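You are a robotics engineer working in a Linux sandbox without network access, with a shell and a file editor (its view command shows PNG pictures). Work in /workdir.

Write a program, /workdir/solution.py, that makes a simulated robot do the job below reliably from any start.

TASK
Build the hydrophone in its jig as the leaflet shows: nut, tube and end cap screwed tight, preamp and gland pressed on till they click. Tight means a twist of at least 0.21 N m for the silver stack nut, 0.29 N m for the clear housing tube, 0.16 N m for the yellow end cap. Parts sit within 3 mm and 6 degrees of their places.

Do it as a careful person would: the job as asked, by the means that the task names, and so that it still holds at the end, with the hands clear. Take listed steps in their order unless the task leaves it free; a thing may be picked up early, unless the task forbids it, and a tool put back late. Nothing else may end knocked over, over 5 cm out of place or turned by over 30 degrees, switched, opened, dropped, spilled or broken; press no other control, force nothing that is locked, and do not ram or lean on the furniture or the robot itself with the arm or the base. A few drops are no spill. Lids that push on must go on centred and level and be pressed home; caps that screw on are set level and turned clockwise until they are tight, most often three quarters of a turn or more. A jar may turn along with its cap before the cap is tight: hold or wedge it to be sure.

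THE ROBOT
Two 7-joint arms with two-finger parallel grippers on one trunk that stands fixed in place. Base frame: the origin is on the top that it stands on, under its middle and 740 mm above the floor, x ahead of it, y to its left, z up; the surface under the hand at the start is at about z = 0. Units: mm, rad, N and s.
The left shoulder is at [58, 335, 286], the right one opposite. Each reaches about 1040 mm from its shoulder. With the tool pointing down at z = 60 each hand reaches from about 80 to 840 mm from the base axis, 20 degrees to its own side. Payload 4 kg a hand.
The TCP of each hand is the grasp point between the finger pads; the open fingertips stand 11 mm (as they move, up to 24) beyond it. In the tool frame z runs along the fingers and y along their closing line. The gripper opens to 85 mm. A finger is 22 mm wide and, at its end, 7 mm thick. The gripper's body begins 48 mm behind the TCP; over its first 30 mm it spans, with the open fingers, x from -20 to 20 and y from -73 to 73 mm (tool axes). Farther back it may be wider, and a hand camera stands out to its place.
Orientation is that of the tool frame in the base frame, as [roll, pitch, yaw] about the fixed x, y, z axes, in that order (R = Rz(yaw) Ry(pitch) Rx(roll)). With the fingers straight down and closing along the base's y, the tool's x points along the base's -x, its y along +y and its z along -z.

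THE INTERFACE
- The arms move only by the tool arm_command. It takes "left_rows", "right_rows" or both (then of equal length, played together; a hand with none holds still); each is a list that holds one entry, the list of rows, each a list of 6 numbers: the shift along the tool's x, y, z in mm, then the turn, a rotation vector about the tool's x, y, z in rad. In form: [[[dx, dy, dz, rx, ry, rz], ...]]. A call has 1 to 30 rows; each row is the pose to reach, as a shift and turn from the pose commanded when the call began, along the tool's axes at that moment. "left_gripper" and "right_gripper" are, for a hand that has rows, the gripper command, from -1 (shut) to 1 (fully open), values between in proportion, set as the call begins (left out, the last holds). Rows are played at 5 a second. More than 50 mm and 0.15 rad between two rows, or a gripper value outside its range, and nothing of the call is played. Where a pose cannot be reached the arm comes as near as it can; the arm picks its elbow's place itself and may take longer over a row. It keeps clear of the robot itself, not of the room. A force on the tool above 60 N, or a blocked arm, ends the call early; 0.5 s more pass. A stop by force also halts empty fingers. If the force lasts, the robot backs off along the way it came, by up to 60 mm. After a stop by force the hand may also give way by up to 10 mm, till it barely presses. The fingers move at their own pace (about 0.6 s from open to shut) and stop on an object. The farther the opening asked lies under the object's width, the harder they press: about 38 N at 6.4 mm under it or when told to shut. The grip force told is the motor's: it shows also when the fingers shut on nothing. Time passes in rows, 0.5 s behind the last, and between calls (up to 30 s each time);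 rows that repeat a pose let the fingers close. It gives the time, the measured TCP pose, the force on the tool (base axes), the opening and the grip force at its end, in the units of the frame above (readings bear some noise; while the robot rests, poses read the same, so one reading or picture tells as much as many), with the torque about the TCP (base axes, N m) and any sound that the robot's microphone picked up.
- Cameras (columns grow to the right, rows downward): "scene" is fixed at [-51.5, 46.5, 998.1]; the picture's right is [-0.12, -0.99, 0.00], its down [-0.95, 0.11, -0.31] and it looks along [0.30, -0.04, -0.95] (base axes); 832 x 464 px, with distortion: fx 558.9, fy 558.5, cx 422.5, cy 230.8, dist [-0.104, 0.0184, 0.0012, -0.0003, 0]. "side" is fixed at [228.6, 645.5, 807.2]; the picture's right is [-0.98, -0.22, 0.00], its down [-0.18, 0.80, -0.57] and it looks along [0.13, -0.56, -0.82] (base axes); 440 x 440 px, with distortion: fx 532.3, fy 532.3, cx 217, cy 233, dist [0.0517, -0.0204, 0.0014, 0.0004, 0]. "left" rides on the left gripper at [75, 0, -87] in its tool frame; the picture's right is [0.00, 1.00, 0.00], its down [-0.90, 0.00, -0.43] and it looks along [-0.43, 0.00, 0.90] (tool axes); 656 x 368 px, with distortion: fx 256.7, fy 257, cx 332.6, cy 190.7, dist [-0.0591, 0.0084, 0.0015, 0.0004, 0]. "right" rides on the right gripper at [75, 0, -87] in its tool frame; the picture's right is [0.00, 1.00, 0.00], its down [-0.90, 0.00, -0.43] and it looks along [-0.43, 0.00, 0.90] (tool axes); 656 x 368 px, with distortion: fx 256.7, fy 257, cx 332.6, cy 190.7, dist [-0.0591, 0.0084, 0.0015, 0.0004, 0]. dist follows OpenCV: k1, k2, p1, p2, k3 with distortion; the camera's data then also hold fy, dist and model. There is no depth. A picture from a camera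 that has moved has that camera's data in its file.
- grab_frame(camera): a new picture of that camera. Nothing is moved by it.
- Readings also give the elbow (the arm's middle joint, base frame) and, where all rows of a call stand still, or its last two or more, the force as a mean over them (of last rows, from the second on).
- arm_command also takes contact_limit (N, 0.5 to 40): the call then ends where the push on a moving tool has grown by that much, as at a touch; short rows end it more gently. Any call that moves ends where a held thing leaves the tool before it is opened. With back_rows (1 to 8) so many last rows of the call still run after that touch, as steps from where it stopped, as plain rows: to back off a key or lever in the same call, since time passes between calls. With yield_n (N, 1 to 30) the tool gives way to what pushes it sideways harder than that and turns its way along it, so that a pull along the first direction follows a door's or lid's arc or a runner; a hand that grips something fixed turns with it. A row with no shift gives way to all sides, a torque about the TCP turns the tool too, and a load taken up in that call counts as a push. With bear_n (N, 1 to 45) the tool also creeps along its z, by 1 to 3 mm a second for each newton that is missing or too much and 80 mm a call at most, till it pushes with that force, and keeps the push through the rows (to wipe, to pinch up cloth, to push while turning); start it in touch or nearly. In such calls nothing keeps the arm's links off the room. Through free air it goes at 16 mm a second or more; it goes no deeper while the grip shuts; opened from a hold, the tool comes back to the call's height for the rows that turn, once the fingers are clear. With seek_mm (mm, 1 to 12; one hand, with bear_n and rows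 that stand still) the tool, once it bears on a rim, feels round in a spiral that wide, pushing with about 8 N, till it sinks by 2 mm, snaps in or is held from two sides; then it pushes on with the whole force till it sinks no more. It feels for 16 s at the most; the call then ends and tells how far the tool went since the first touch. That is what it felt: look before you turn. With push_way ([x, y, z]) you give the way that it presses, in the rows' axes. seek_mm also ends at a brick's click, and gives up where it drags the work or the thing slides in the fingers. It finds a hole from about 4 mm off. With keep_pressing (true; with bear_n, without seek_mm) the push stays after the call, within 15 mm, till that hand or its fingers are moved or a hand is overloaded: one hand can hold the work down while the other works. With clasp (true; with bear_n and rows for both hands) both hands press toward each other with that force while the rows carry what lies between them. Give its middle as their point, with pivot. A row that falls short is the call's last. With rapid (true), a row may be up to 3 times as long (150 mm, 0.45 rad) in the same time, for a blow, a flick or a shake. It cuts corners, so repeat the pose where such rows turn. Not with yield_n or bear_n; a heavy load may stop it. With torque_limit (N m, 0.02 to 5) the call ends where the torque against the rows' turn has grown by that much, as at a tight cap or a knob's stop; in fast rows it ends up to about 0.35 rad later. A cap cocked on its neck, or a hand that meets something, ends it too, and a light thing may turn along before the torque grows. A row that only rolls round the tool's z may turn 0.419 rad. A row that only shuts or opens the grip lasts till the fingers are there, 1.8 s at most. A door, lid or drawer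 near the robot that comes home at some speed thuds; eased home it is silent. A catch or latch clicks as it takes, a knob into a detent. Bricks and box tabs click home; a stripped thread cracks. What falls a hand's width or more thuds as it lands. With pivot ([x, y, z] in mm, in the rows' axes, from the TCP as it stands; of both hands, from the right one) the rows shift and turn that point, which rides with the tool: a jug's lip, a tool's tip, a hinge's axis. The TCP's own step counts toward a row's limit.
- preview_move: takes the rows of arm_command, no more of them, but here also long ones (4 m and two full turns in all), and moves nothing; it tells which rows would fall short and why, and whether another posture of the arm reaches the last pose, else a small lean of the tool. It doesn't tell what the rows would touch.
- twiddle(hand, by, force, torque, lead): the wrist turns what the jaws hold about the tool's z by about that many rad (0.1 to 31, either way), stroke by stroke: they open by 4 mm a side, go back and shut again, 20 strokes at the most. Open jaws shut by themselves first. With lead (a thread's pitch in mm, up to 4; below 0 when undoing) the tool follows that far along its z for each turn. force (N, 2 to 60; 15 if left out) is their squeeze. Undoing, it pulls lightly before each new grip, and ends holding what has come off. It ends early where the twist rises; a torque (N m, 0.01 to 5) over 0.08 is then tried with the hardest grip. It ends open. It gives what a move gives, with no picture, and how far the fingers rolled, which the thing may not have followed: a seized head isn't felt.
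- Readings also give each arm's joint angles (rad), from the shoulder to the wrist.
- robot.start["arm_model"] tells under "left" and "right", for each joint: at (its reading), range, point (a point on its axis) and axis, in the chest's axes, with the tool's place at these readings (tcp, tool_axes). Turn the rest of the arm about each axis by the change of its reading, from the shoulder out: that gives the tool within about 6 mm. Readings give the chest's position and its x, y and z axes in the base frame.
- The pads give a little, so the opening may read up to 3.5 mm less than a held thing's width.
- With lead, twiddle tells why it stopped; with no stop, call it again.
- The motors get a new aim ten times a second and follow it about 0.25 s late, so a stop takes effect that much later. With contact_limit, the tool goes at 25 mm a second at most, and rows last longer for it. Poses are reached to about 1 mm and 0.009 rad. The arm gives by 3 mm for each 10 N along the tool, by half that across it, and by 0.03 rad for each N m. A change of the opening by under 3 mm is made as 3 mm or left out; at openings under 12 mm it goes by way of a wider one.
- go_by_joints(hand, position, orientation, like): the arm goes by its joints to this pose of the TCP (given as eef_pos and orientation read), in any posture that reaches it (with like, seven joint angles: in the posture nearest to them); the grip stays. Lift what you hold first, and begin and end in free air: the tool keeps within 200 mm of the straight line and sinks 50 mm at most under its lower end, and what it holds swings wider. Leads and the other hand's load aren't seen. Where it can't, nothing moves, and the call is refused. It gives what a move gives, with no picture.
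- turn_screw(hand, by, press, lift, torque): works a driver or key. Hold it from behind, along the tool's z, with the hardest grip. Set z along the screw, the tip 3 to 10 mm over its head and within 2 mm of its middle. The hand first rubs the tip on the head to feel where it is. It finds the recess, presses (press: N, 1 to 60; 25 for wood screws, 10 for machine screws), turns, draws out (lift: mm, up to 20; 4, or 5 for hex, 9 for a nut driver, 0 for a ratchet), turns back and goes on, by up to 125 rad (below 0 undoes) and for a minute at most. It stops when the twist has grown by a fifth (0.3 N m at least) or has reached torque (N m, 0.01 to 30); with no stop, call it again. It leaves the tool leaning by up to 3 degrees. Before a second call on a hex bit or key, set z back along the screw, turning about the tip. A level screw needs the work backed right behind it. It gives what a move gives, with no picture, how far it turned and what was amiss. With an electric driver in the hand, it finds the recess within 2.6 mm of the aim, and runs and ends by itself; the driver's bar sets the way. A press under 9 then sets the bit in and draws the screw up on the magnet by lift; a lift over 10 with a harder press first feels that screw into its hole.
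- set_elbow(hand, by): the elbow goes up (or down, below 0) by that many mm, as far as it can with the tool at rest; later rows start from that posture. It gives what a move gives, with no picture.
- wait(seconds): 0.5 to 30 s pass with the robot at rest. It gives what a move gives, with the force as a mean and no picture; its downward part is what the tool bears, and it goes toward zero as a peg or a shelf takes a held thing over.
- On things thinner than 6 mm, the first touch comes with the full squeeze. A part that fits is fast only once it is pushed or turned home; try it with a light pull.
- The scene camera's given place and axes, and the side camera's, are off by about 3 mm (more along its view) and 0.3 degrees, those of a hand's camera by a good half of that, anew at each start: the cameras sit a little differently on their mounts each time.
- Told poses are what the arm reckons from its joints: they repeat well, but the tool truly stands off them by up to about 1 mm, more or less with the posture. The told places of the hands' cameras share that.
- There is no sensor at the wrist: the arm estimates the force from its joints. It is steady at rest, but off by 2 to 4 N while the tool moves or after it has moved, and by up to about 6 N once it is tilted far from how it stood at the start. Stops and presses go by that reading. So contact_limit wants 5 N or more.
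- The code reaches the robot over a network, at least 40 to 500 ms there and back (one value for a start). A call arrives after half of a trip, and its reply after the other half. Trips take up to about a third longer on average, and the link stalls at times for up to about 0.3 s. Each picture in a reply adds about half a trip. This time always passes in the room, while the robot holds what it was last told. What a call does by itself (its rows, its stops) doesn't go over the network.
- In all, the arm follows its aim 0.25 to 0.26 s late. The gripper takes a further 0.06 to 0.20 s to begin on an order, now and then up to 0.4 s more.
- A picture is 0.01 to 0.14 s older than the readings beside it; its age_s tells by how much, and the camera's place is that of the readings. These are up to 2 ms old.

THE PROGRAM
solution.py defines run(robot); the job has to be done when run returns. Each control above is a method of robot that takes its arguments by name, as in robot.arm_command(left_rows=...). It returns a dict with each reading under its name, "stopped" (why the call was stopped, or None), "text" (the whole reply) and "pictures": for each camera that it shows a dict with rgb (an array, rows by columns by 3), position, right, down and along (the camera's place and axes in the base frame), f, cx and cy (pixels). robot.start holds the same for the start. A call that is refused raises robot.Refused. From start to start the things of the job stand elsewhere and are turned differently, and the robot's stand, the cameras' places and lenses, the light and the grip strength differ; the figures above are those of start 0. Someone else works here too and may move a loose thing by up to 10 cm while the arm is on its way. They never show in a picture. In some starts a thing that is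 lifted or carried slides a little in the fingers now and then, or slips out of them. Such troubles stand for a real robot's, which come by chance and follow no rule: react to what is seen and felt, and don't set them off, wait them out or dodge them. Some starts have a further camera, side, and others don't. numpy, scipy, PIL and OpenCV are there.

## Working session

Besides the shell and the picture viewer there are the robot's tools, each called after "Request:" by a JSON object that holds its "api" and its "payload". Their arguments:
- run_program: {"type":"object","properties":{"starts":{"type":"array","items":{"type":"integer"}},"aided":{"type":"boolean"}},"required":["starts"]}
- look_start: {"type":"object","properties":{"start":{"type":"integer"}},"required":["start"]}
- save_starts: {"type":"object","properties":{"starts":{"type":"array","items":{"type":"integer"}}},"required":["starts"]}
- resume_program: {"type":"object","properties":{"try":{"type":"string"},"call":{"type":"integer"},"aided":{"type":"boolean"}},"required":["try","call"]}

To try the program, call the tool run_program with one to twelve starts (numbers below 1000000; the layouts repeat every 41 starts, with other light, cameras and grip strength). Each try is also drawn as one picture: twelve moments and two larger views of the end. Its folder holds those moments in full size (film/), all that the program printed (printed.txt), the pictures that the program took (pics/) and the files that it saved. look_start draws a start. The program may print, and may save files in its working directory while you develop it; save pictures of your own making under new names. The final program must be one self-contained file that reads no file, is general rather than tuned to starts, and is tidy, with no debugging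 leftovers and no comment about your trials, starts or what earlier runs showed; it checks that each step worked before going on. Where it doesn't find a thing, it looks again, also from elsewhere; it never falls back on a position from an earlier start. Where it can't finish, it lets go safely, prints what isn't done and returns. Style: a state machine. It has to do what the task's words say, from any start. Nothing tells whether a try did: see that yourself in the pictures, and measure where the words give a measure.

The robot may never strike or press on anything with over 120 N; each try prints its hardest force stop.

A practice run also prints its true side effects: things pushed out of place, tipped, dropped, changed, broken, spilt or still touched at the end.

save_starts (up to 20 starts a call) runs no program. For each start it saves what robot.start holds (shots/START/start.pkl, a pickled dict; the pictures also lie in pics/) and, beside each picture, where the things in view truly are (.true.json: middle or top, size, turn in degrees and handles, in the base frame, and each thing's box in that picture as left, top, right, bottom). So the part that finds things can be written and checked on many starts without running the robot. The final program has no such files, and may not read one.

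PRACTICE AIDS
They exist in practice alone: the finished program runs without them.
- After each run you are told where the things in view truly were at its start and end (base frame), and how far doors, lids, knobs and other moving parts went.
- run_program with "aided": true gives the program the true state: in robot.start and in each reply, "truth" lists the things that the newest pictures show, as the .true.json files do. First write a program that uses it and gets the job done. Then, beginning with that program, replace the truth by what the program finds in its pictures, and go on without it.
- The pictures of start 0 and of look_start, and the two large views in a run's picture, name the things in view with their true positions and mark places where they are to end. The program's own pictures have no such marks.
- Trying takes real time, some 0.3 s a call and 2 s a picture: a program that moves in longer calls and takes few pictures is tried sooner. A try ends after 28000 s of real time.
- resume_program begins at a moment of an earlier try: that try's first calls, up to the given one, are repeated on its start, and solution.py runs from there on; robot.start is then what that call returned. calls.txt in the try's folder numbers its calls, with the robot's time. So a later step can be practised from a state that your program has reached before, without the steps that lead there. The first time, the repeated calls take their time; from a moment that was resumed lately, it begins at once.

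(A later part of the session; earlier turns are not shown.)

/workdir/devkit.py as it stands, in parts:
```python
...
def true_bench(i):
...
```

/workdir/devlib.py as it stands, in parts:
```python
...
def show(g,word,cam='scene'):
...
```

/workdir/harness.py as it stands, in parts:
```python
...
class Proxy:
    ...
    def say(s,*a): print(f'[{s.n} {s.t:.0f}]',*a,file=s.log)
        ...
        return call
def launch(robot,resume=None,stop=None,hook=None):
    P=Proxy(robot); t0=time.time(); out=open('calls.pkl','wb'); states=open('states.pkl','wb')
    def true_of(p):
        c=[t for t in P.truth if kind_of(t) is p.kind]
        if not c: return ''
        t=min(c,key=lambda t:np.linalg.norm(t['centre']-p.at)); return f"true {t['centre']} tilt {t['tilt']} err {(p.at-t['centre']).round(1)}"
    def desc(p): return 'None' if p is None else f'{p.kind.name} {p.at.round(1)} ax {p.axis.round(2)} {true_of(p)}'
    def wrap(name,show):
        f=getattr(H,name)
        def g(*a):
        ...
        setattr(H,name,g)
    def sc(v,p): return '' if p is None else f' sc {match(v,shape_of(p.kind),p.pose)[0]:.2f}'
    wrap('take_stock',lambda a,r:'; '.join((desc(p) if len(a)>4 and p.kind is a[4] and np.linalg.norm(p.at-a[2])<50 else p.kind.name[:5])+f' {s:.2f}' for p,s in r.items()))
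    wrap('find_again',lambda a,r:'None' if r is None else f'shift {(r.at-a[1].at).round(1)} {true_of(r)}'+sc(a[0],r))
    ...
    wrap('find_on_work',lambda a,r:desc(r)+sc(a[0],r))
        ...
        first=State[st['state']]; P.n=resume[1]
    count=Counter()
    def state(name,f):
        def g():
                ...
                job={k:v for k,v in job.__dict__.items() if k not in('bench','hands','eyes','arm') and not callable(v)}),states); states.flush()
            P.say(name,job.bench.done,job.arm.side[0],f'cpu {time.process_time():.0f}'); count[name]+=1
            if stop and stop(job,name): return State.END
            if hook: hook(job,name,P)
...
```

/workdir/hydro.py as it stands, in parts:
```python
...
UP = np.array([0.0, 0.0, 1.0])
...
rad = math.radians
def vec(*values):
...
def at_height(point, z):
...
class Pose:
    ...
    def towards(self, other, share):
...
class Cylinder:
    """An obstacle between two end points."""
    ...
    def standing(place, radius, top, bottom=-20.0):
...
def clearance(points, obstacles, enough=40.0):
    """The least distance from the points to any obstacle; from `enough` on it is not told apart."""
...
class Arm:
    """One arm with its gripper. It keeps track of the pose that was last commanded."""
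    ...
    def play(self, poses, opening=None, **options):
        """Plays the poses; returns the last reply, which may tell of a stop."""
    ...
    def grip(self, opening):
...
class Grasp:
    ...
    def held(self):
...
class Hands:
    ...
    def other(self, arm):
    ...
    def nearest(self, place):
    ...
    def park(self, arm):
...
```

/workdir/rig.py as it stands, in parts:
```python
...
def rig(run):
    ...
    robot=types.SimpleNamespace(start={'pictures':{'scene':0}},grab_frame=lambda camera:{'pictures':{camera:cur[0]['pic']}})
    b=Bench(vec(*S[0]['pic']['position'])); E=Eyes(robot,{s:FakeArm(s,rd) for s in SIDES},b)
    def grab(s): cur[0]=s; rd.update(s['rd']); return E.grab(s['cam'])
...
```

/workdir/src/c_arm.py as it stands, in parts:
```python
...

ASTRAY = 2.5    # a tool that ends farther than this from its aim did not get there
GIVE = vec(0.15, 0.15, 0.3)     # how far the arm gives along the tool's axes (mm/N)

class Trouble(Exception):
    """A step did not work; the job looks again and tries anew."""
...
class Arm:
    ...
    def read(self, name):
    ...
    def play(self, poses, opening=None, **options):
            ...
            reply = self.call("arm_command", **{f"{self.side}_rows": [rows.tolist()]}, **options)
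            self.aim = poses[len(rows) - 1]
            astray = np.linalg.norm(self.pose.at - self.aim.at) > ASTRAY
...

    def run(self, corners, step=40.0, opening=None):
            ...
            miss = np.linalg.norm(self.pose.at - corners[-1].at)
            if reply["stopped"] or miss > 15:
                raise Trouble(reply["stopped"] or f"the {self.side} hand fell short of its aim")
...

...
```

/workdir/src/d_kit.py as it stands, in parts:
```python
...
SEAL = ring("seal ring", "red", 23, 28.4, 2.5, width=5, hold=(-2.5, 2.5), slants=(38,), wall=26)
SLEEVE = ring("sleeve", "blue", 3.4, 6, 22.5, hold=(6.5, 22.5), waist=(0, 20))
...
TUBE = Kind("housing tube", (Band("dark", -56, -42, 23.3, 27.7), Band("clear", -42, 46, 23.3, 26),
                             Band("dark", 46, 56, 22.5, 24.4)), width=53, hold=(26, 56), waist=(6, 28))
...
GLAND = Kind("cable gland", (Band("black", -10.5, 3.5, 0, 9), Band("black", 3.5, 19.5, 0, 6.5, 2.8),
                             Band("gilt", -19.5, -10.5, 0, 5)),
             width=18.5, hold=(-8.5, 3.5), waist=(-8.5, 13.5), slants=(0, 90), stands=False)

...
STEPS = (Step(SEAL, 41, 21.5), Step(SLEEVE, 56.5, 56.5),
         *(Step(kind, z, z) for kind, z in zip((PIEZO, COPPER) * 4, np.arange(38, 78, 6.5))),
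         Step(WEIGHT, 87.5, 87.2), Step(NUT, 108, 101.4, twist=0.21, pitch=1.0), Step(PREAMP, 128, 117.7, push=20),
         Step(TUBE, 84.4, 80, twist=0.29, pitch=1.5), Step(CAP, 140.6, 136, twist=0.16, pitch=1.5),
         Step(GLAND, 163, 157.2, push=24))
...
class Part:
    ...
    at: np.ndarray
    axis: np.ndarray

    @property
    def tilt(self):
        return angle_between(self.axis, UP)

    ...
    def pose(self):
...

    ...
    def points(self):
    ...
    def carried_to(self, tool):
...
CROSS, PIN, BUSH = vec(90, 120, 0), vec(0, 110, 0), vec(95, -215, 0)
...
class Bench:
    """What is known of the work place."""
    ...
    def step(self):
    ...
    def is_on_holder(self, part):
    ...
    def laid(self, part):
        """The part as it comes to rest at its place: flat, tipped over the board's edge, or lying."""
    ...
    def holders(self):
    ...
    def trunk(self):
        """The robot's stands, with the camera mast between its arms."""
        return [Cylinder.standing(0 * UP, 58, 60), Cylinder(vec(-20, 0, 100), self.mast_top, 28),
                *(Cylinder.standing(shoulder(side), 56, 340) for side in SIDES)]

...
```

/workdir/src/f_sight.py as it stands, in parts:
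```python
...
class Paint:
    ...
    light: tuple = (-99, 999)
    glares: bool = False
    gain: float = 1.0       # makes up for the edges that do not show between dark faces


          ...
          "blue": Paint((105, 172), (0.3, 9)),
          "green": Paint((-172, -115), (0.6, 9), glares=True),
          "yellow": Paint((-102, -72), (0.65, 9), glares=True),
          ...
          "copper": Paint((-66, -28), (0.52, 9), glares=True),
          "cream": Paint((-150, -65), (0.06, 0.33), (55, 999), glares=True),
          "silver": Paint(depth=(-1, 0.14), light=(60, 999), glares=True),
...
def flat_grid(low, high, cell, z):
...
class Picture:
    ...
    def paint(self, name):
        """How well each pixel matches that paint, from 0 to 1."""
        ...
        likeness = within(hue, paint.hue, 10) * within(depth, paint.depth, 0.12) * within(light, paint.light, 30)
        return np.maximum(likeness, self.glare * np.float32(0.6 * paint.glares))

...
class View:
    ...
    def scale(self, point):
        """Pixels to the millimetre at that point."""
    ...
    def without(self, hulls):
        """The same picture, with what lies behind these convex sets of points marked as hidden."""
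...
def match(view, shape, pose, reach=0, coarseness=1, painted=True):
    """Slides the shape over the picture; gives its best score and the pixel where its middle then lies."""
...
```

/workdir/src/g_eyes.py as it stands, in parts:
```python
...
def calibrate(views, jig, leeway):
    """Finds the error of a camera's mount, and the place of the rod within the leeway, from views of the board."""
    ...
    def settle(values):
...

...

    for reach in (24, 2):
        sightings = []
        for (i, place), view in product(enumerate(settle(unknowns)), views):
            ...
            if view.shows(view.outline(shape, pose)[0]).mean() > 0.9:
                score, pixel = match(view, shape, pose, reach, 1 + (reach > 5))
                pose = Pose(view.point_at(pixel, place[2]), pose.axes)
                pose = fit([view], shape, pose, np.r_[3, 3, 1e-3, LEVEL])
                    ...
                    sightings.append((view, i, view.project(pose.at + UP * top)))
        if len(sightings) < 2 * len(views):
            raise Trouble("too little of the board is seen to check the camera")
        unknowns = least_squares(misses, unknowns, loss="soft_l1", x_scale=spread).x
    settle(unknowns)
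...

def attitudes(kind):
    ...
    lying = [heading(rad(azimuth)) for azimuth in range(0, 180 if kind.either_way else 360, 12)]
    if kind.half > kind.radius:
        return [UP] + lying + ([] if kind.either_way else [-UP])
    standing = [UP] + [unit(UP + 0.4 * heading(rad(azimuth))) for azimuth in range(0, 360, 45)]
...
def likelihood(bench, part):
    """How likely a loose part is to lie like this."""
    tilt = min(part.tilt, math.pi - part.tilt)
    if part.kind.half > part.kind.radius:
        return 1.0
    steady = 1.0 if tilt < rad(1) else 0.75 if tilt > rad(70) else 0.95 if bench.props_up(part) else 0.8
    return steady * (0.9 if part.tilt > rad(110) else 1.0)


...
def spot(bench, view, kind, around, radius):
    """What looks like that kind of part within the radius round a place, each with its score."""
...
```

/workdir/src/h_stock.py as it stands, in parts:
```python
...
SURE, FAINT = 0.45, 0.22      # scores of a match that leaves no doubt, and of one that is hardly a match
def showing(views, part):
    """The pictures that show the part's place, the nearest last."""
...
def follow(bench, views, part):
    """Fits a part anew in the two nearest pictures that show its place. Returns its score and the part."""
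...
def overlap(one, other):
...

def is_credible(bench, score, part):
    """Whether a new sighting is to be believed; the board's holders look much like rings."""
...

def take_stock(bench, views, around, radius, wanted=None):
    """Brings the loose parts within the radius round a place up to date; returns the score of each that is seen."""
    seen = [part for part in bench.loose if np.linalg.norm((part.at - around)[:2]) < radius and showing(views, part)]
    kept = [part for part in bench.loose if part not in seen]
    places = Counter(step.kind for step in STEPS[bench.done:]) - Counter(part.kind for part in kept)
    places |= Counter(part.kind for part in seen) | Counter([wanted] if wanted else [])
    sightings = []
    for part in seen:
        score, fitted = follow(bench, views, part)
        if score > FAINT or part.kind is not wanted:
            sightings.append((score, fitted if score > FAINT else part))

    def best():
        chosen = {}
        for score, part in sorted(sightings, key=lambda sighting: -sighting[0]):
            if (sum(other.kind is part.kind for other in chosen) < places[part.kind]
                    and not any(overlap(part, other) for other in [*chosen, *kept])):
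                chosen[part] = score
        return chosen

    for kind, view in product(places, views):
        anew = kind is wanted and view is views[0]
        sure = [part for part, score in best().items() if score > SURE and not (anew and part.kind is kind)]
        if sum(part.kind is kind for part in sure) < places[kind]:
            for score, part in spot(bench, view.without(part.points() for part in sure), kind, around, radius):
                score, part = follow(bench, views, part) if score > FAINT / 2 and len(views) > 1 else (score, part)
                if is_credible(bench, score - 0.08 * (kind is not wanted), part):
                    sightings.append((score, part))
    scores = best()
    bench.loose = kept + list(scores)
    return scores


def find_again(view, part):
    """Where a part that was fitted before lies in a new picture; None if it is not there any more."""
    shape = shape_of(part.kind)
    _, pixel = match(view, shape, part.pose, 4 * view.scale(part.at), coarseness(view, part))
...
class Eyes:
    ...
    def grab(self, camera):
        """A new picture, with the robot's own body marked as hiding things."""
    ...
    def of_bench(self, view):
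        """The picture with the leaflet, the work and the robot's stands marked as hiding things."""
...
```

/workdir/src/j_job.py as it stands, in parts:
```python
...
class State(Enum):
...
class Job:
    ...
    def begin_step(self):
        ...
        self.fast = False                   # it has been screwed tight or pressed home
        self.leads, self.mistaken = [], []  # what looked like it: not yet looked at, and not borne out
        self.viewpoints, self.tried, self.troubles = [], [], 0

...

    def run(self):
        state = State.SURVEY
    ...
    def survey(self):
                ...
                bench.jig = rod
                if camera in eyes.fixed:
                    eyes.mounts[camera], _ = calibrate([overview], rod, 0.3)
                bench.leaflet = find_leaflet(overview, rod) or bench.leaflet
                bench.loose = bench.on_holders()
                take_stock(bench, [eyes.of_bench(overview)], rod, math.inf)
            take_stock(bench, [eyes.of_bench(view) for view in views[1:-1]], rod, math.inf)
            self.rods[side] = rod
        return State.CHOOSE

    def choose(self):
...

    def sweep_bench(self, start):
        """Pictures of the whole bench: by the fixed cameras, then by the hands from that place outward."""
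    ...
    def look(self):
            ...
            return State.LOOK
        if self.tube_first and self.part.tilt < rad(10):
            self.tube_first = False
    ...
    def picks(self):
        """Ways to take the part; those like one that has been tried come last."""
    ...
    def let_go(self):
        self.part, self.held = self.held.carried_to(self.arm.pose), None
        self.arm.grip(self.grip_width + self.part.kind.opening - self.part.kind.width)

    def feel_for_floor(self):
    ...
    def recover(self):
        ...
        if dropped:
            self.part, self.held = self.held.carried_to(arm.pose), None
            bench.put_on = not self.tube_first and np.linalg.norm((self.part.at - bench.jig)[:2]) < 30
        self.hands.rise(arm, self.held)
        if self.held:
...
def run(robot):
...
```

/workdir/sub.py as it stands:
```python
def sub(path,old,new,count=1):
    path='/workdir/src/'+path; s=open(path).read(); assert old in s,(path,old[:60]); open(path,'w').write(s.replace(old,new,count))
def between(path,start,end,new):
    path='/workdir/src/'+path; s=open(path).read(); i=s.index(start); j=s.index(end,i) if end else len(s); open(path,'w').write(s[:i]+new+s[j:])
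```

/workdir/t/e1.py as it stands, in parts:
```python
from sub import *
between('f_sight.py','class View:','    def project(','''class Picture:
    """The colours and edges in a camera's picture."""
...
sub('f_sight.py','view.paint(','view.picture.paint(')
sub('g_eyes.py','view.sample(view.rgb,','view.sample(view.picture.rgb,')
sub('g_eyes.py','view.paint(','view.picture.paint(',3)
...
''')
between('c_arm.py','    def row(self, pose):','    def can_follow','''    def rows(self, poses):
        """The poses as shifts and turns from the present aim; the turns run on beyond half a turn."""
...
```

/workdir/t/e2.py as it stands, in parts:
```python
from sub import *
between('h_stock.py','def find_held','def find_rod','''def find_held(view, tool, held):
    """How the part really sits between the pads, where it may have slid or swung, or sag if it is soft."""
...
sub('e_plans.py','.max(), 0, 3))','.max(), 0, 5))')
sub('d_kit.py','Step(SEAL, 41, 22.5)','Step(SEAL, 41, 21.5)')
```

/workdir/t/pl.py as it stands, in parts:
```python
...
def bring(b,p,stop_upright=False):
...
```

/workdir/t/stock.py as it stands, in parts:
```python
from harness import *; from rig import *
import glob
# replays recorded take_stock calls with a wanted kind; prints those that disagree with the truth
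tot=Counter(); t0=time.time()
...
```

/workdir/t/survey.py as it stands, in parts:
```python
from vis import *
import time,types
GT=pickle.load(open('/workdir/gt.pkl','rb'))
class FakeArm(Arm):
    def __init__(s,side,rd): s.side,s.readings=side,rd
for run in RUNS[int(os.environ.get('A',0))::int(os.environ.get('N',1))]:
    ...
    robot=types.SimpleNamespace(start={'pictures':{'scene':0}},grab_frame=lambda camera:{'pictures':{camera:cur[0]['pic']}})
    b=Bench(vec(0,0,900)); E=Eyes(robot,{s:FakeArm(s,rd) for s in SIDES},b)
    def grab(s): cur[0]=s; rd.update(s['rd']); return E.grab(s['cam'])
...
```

```bash
cd /workdir; export OMP_NUM_THREADS=1; python - <<'E'
from sub import *
sub('d_kit.py','''    axis: np.ndarray

    @property
    def tilt''','''    axis: np.ndarray
    belief: float = 1.0         # how well it has matched the pictures so far

    @property
    def tilt''')
sub('d_kit.py','''        return [Cylinder.standing(0 * UP, 58, 60), Cylinder(vec(-20, 0, 100), self.mast_top, 28),
''','''        mast_foot = vec(-20, 0, 100)
        return [Cylinder.standing(0 * UP, 58, 60), Cylinder(mast_foot, 0.4 * mast_foot + 0.6 * self.mast_top, 28),
''')
sub('d_kit.py',"with the camera mast between its arms","with the lower part of the camera mast between its arms")
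sub('f_sight.py','''    glares: bool = False
''','''    glares: float = 0.0     # how well a pixel that is washed out to white fits it
''')
s=open('src/f_sight.py').read().replace('(55, 999), glares=True','(55, 999), glares=0.85').replace('glares=True','glares=0.6').replace('np.float32(0.6 * paint.glares)','np.float32(paint.glares)'); open('src/f_sight.py','w').write(s)
sub('g_eyes.py','''    for reach in (24, 2):
        sightings = []''','''    for first in (True, False):
        sightings = []''')
sub('g_eyes.py','''                score, pixel = match(view, shape, pose, reach, 1 + (reach > 5))
''','''                reach = min(24, 22 * view.scale(place)) if first else 2
                score, pixel = match(view, shape, pose, reach, 1 + (reach > 15))
''')
sub('g_eyes.py','''        if len(sightings) < 2 * len(views):
''','''        if len(sightings) < 2 * len(views):
            settle(start)
''')
between('h_stock.py','def take_stock','def find_again','''def take_stock(bench, views, around, radius, wanted=None):
    """Brings the loose parts within the radius round a place up to date; returns those that are seen."""
    needed = Counter(step.kind for step in STEPS[bench.done:])
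    kept, sightings = [], []
    for part in bench.loose:
        if np.linalg.norm((part.at - around)[:2]) > radius or not showing(views, part):
            kept.append(part)
            continue
        score, fitted = follow(bench, views, part)
        if part.kind is not wanted:
            sightings.append(replace(fitted if score > FAINT else part, belief=(score + part.belief) / 2))
        elif score > FAINT:
            sightings.append(replace(fitted, belief=score))

    def likeliest():
        chosen = []
        for part in sorted(kept + sightings, key=lambda part: -part.belief):
            if (sum(other.kind is part.kind for other in chosen) < needed[part.kind]
                    and not any(overlap(part, other) for other in chosen)):
                chosen.append(part)
        return chosen

    for kind, view in product(needed, views):
        anew = kind is wanted and view is views[0]
        sure = [part for part in likeliest() if part.belief > SURE and not (anew and part.kind is kind)]
        if sum(part.kind is kind for part in sure) < needed[kind]:
            for score, part in spot(bench, view.without(part.points() for part in sure), kind, around, radius):
                score, part = follow(bench, views, part) if score > FAINT / 2 and len(views) > 1 else (score, part)
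                sighting = replace(part, belief=score - 0.08 * (kind is not wanted))
                if is_credible(bench, sighting):
                    sightings.append(sighting)
    bench.loose = likeliest()
    return [part for part in bench.loose if part in sightings]


''')
between('h_stock.py','def is_credible','def take_stock','''def is_credible(bench, part):
    """Whether a new sighting is to be believed; the board's holders look much like rings."""
    on_bush = np.linalg.norm((part.at - bench.jig - BUSH)[:2]) < 8 and part.kind.radius < 25
    return part.belief > (SURE if bench.is_on_holder(part) and part.kind is not SEAL else FAINT) and not on_bush


''')
between('c_arm.py','''            self.aim = poses[len(rows) - 1]''','''    def run(self''','''            self.aim, poses = poses[len(rows) - 1], poses[len(rows):]
            miss = np.linalg.norm(self.pose.at - self.aim.at)
            if reply["stopped"] or miss > (LOST if poses else ASTRAY) or "bear_n" in options:
                self.aim = self.pose
                return reply
            if not poses:
                self.aim = self.aim.towards(self.pose, 0.2)
                return reply

''')
sub('c_arm.py','miss > 15:','miss > LOST:')
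sub('c_arm.py','''ASTRAY = 2.5    # a tool that ends farther than this from its aim did not get there
GIVE = vec(0.15, 0.15, 0.3)     # how''','''ASTRAY = 2.5                    # a tool that ends farther than this from its aim is sent there again
LOST = 20.0                     # farther than this, the move has failed
GIVE = vec(0.15, 0.15, 0.3)     # how''')
sub('j_job.py','''                if camera in eyes.fixed:
                    eyes.mounts[camera], _ = calibrate([overview], rod, 0.3)
''','''                if camera in eyes.fixed:
                    with suppress(Trouble):
                        eyes.mounts[camera], _ = calibrate([overview], rod, 0.3)
''')
sub('j_job.py','''        self.leads, self.mistaken = [], []  # what looked like it: not yet looked at, and not borne out
''','''        self.last_seen = self.bench.jig     # where it was last seen for certain
        self.unsearched = []                # the cameras and places that a search for it has yet to try
        self.leads, self.mistaken = [], []  # what looked like it: not yet looked at, and not borne out
''')
sub('j_job.py','''            self.rods[side] = rod
        return State.CHOOSE''','''            self.rods[side] = rod
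        self.begin_step()
        return State.CHOOSE''')
between('j_job.py','    def sweep_bench','''        if self.tube_first and self.part.tilt''','''    def search_view(self, source):
        """A picture by that fixed camera, or by a hand of that place."""
        if isinstance(source, str):
            for self.arm in self.hands.arms.values():
                self.hands.park(self.arm)
            return self.eyes.grab(source)
        self.arm = self.hands.nearest(source)
        return self.view(at_height(source, 80), self.arm.aim.axes, rad(15))

    def search(self):
        """Looks over the bench, outward from where the part was last seen, till something is much like it."""
        bench = self.bench
        if not (self.leads or self.unsearched):
            places = bench.jig + flat_grid((-200, -440), (201, 441), 200, 0).reshape(-1, 3)
            self.unsearched = [*self.eyes.fixed, self.last_seen,
                               *sorted(places, key=lambda place: np.linalg.norm(place - self.last_seen))]
        while self.unsearched and not any(lead.belief > SURE for lead in self.leads):
            view = self.eyes.of_bench(self.search_view(self.unsearched.pop(0)))
            view = view.without(part.points() for part in bench.loose)
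            for score, part in spot(bench, view, self.kind, bench.jig, math.inf):
                lead = replace(part, belief=score + 0.1 * (np.linalg.norm((part.at - self.last_seen)[:2]) < 120))
                if is_credible(bench, lead) and not any(overlap(lead, known) for known in bench.loose + self.mistaken):
                    self.leads.append(lead)
        if not self.leads:
            self.mistaken, bench.loose = [], [part for part in bench.loose if part.belief > SURE or part.kind is TUBE]
            raise Trouble(f"the {self.kind.name} is nowhere to be seen")
        *others, self.part = sorted(self.leads, key=lambda lead: lead.belief)
        self.leads = [lead for lead in others if not overlap(lead, self.part)][-4:]
        bench.loose.append(self.part)
        return State.LOOK

    def look(self):
        kind, place = self.kind, self.part.at
        grasp, _ = next(self.picks(), (None, None))
        self.arm = self.hands.arms[grasp.side] if grasp else self.hands.nearest(place)
        liked_axes = grasp.pose.axes if grasp else self.arm.aim.axes
        views = [self.eyes.of_bench(self.view(place, liked_axes, rad(22))) for _ in range(2)]
        parts = [part for part in take_stock(self.bench, views, place, 135, kind)
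                 if part.kind is kind and np.linalg.norm(part.at - place) < 40]
        if not parts:
            self.bench.loose = [part for part in self.bench.loose if part is not self.part]
            self.mistaken.append(self.part)
            raise Trouble(f"the {kind.name} is not where it was seen")
        self.part = min(parts, key=lambda part: np.linalg.norm(part.at - place))
        self.last_seen, self.leads, self.unsearched = self.part.at, [], []
''')
sub('j_job.py','''            self.part, self.held = self.held.carried_to(arm.pose), None
            bench.put_on = not self.tube_first and np.linalg.norm((self.part.at - bench.jig)[:2]) < 30
''','''            self.last_seen, self.held = self.held.carried_to(arm.pose).at, None
            bench.put_on = not self.tube_first and np.linalg.norm((self.last_seen - bench.jig)[:2]) < 30
''')
sub('j_job.py','''        self.part, self.held = self.held.carried_to(self.arm.pose), None
''','''        self.part, self.held = self.held.carried_to(self.arm.pose), None
        self.last_seen = self.part.at
''')
s=open('harness.py').read()
s=s.replace("+f' {s:.2f}' for p,s in r.items()))","+f' {p.belief:.2f}' for p in r))")
open('harness.py','w').write(s)
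for f in('t/stock.py','t/show.py','t/survey.py'):
    s=open(f).read().replace('from harness import *; from rig import *','from harness import *; from rig import *\n_ts=take_stock\ndef take_stock(*a): return {p:p.belief for p in _ts(*a)}').replace('import time,types\nGT','import time,types\n_ts=take_stock\ndef take_stock(*a): return {p:p.belief for p in _ts(*a)}\nGT').replace('Bench(vec(0,0,900))',"Bench(vec(*S[0]['pic']['position']))"); open(f,'w').write(s)
E
./build.sh; (A=0 N=2 timeout 570 python - < t/survey.py > /tmp/s0.txt 2>&1 &  A=1 N=2 timeout 570 python - < t/survey.py > /tmp/s1.txt 2>&1; wait); cut -c1-250 /tmp/s0.txt /tmp/s1.txt
```

```text
0 S[7s] contac(0.86) e9 a0 contac(0.86) e9 a0 seal r(0.77) e9 a0 piezo (0.77) e9 a0 preamp(0.33) e7 a150 MISS cable  | L[10s] sleeve(0.47) e43 a89 preamp(0.23) e7 a150 | R[14s] contac(0.68) e11 a0 sleeve(0.00) e43 a89 preamp(0.00) e7 a150
13 S[9s] contac(0.86) e9 a0 piezo (0.83) e8 a0 piezo (0.78) e8 a0 tail w(0.61) e10 a0 preamp(0.40) e1 a180 cable (0.31) e10 a90 | L[15s] piezo (0.68) e12 a0 | R[19s] piezo (0.56) e13 a0
42 S[8s] contac(0.87) e9 a0 contac(0.87) e9 a0 piezo (0.83) e9 a0 seal r(0.77) e10 a0 preamp(0.44) e2 a180 MISS cable  | L[15s]  | R[18s] 
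44 S[8s] contac(0.86) e9 a0 contac(0.85) e9 a0 piezo (0.81) e8 a0 seal r(0.79) e9 a0 preamp(0.44) e1 a180 MISS sleeve | L[15s] preamp(0.42) e4 a180 cable (0.34) e639 a2 MISS sleeve | R[26s] sleeve(0.44) e51 a90 preamp(0.00) e4 a180
46 S[10s] contac(0.86) e9 a0 contac(0.85) e9 a0 piezo (0.84) e9 a0 piezo (0.83) e8 a0 seal r(0.79) e9 a0 stack (0.65) e5 a20 preamp(0.41) e10 a0 MISS housin | L[14s]  MISS housin | R[23s] piezo (0.51) e11 a0 MISS housin
49 S[8s] contac(0.88) e9 a0 contac(0.86) e9 a0 contac(0.86) e9 a0 preamp(0.38) e2 a180 MISS stack  | L[16s]  MISS stack  | R[25s] cable (0.32) e8 a9 stack (0.25) e18 a19
51 S[9s] contac(0.80) e10 a0 piezo (0.78) e10 a0 piezo (0.78) e9 a0 contac(0.77) e10 a0 contac(0.76) e10 a0 end ca(0.53) e7 a2 preamp(0.37) e2 a180 MISS cable  | L[17s] housin(0.40) e7 a6 preamp(0.32) e1 a180 | R[26s] housin(0.36) e7 a6
53 S[7s] contac(0.82) e9 a0 contac(0.81) e9 a0 contac(0.79) e9 a0 seal r(0.76) e9 a0 preamp(0.36) e3 a180 | L[17s]  | R[32s] 
7 S[8s] contac(0.89) e9 a0 contac(0.89) e9 a0 contac(0.85) e9 a0 piezo (0.85) e9 a0 piezo (0.85) e8 a0 preamp(0.26) e2 a180 MISS cable  | L[15s] preamp(0.00) e2 a180 | R[24s] preamp(0.00) e2 a180
17 S[9s] piezo (0.82) e9 a0 piezo (0.80) e9 a0 MISS preamp | L[17s]  | R[29s] sleeve(0.45) e8 a0
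43 S[9s] preamp(0.37) e3 a180 MISS cable  | L[21s] sleeve(0.42) e42 a90 | R[28s] sleeve(0.49) e35 a90
45 S[9s] contac(0.88) e9 a0 housin(0.38) e8 a6 preamp(0.30) e2 a180 | L[16s] preamp(0.35) e5 a180 | R[24s] preamp(0.00) e5 a180
47 S[8s] contac(0.84) e9 a0 contac(0.82) e9 a0 piezo (0.80) e9 a0 stack (0.55) e5 a21 MISS sleeve,preamp,cable  | L[14s] preamp(0.36) e2 a180 sleeve(0.23) e25 a87 | R[20s] preamp(0.35) e3 a180
50 S[8s] contac(0.89) e9 a0 contac(0.89) e9 a0 piezo (0.83) e8 a0 stack (0.55) e9 a0 preamp(0.44) e2 a180 | L[21s] preamp(0.00) e2 a180 stack (0.42) e14 a0 | R[31s] contac(0.66) e10 a0 piezo (0.49) e12 a0 preamp(0.44) e4 a180 stack (0.00) e14 a0
52 S[7s] contac(0.77) e9 a0 preamp(0.48) e2 a180 tail w(0.44) e8 a29 MISS sleeve,cable  | L[15s] preamp(0.37) e1 a180 tail w(0.28) e8 a29 | R[21s] piezo (0.52) e11 a0 preamp(0.35) e1 a180
54 S[7s] contac(0.87) e9 a0 preamp(0.45) e2 a180 | L[8s] piezo (0.65) e14 a0 preamp(0.47) e3 a180 | R[12s] preamp(0.48) e2 a180
```

```bash
cd /workdir; export OMP_NUM_THREADS=1; python - <<'E'
from sub import *
sub('g_eyes.py','''    tilt = min(part.tilt, math.pi - part.tilt)
    if part.kind.half > part.kind.radius:
        return 1.0
''','''    tilt = min(part.tilt, math.pi - part.tilt)
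    if not part.kind.flat:
        return 1.0
    if clearance(part.at[None], bench.holders()) < -2:
        return 0.7
''')
sub('g_eyes.py','''    if kind.half > kind.radius:
        return [UP] + lying''','''    if not kind.flat:
        return [UP] + lying''')
sub('h_stock.py','< 8 and part.kind.radius < 25','< 8 and part.kind.flat and part.kind.radius < 25')
sub('d_kit.py','hold=(-8.5, 3.5), waist=(-8.5, 13.5)','hold=(-5.5, 3.5), waist=(-8.5, 13.5)')
s=open('harness.py').read()
s=s.replace("def launch(robot,resume=None,stop=None,hook=None):","def launch(robot,resume=None,stop=None,hook=None,drops=None):")
s=s.replace("    count=Counter()\n","""    count=Counter(); now=[None]
    if drops:
        rng=np.random.default_rng(int(abs(robot.start['pictures']['scene']['position'][0])*10)+drops.get('seed',0)); play=Arm.play; plan={}
        def slipping(arm,poses,opening=None,**o):
            key=(job.bench.done,job.tube_first)
            if job.held is not None and arm is job.arm and opening is None and not o and len(poses)>=4:
                if key not in plan: plan[key]=rng.choice(['lift','carry']) if rng.random()<drops.get(job.kind.name,drops['p']) else None
                if plan[key]==('lift' if now[0]=='PICK' else 'carry'):
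                    plan[key]=None; k=min(len(poses)-1,int(rng.integers(2,6)) if now[0]=='PICK' else int(rng.integers(1,len(poses))))
                    play(arm,poses[:k]); play(arm,poses[k:k+3],job.grip_width+14); arm.grip(0)
                    P.say('INJECT',job.kind.name,now[0],arm.pose.at.round()); raise Trouble('injected drop of '+job.kind.name)
            return play(arm,poses,opening,**o)
        Arm.play=slipping
""")
s=s.replace("count[name]+=1\n","count[name]+=1; now[0]=name\n")
open('harness.py','w').write(s)
E
./build.sh; cat > t/x.py <<'E'
import os; os.environ['MODE']='none'
exec(open('t/pl.py').read())
for i in range(20):
    b=true_bench(i); g=next(q for q in b.loose if q.kind is GLAND); s=next(q for q in b.loose if q.kind is SLEEVE)
    print(i,(g.at-b.jig-BUSH).round(),(s.at-b.jig-PIN).round(),end=' | ')
    if i<5:
        b.done=14; b.loose=[b.laid(Part(GLAND,b.jig+BUSH,UP))]; print(b.loose[0].at,bring(b,b.loose[0]))
E
python - < t/x.py; cat > solution.py <<'E'
import sys,time; sys.path.insert(0,'/workdir')
from harness import launch
T0=time.time()
def run(robot): launch(robot,stop=lambda job,name: job.troubles>=9 or time.time()-T0>3600,drops={'p':.5,'piezo ring':.15,'contact ring':.25,'housing tube':.25})
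E
```

```text
0 [-37. 260.  18.] [-75. 235.  23.] | [ 400.  -155.    28.5] ('r', True)
1 [27. 68. 18.] [-50.  12.  32.] | [ 400.  -255.    28.5] ('r', True)
2 [-19. -61.  19.] [-36. 219.  23.] | [ 450.  -205.    28.5] ('r', True)
3 [24. 70. 19.] [-137.  115.   32.] | [ 400.  -255.    28.5] ('r', True)
4 [-41. 154.  19.] [-87. 176.  32.] | [ 450.  -205.    28.5] ('r', True)
5 [-31. 108.  18.] [ 42. 242.  23.] | 6 [-29. 273.  19.] [ 36. 220.  23.] | 7 [ 27. -48.  19.] [-28.  14.  32.] | 8 [  -3. -101.    9.] [ 43. -43.  32.] | 9 [ 34. -28.  18.] [ -8. -43.  32.] | 10 [-21. 185.  19.] [-113.   97.   32.] | 11 [ 21. 175.  19.] [-61. -31.  32.] | 12 [ 53. -47.  18.] [ 22. -53.  32.] | 13 [-17. -49.  19.] [   1. -287.   32.] | 14 [  51. -111.   10.] [-85. 182.  32.] | 15 [ 39. -58.  19.] [-29. 172.  32.] | 16 [-23. -31.  19.] [-185.  194.   23.] | 17 [  9. -35.  18.] [-124.  213.    6.] | 18 [49.  3. 19.] [  3. -33.  32.] | 19 [ 45. -61.  19.] [ 21. 214.   6.] | 
```

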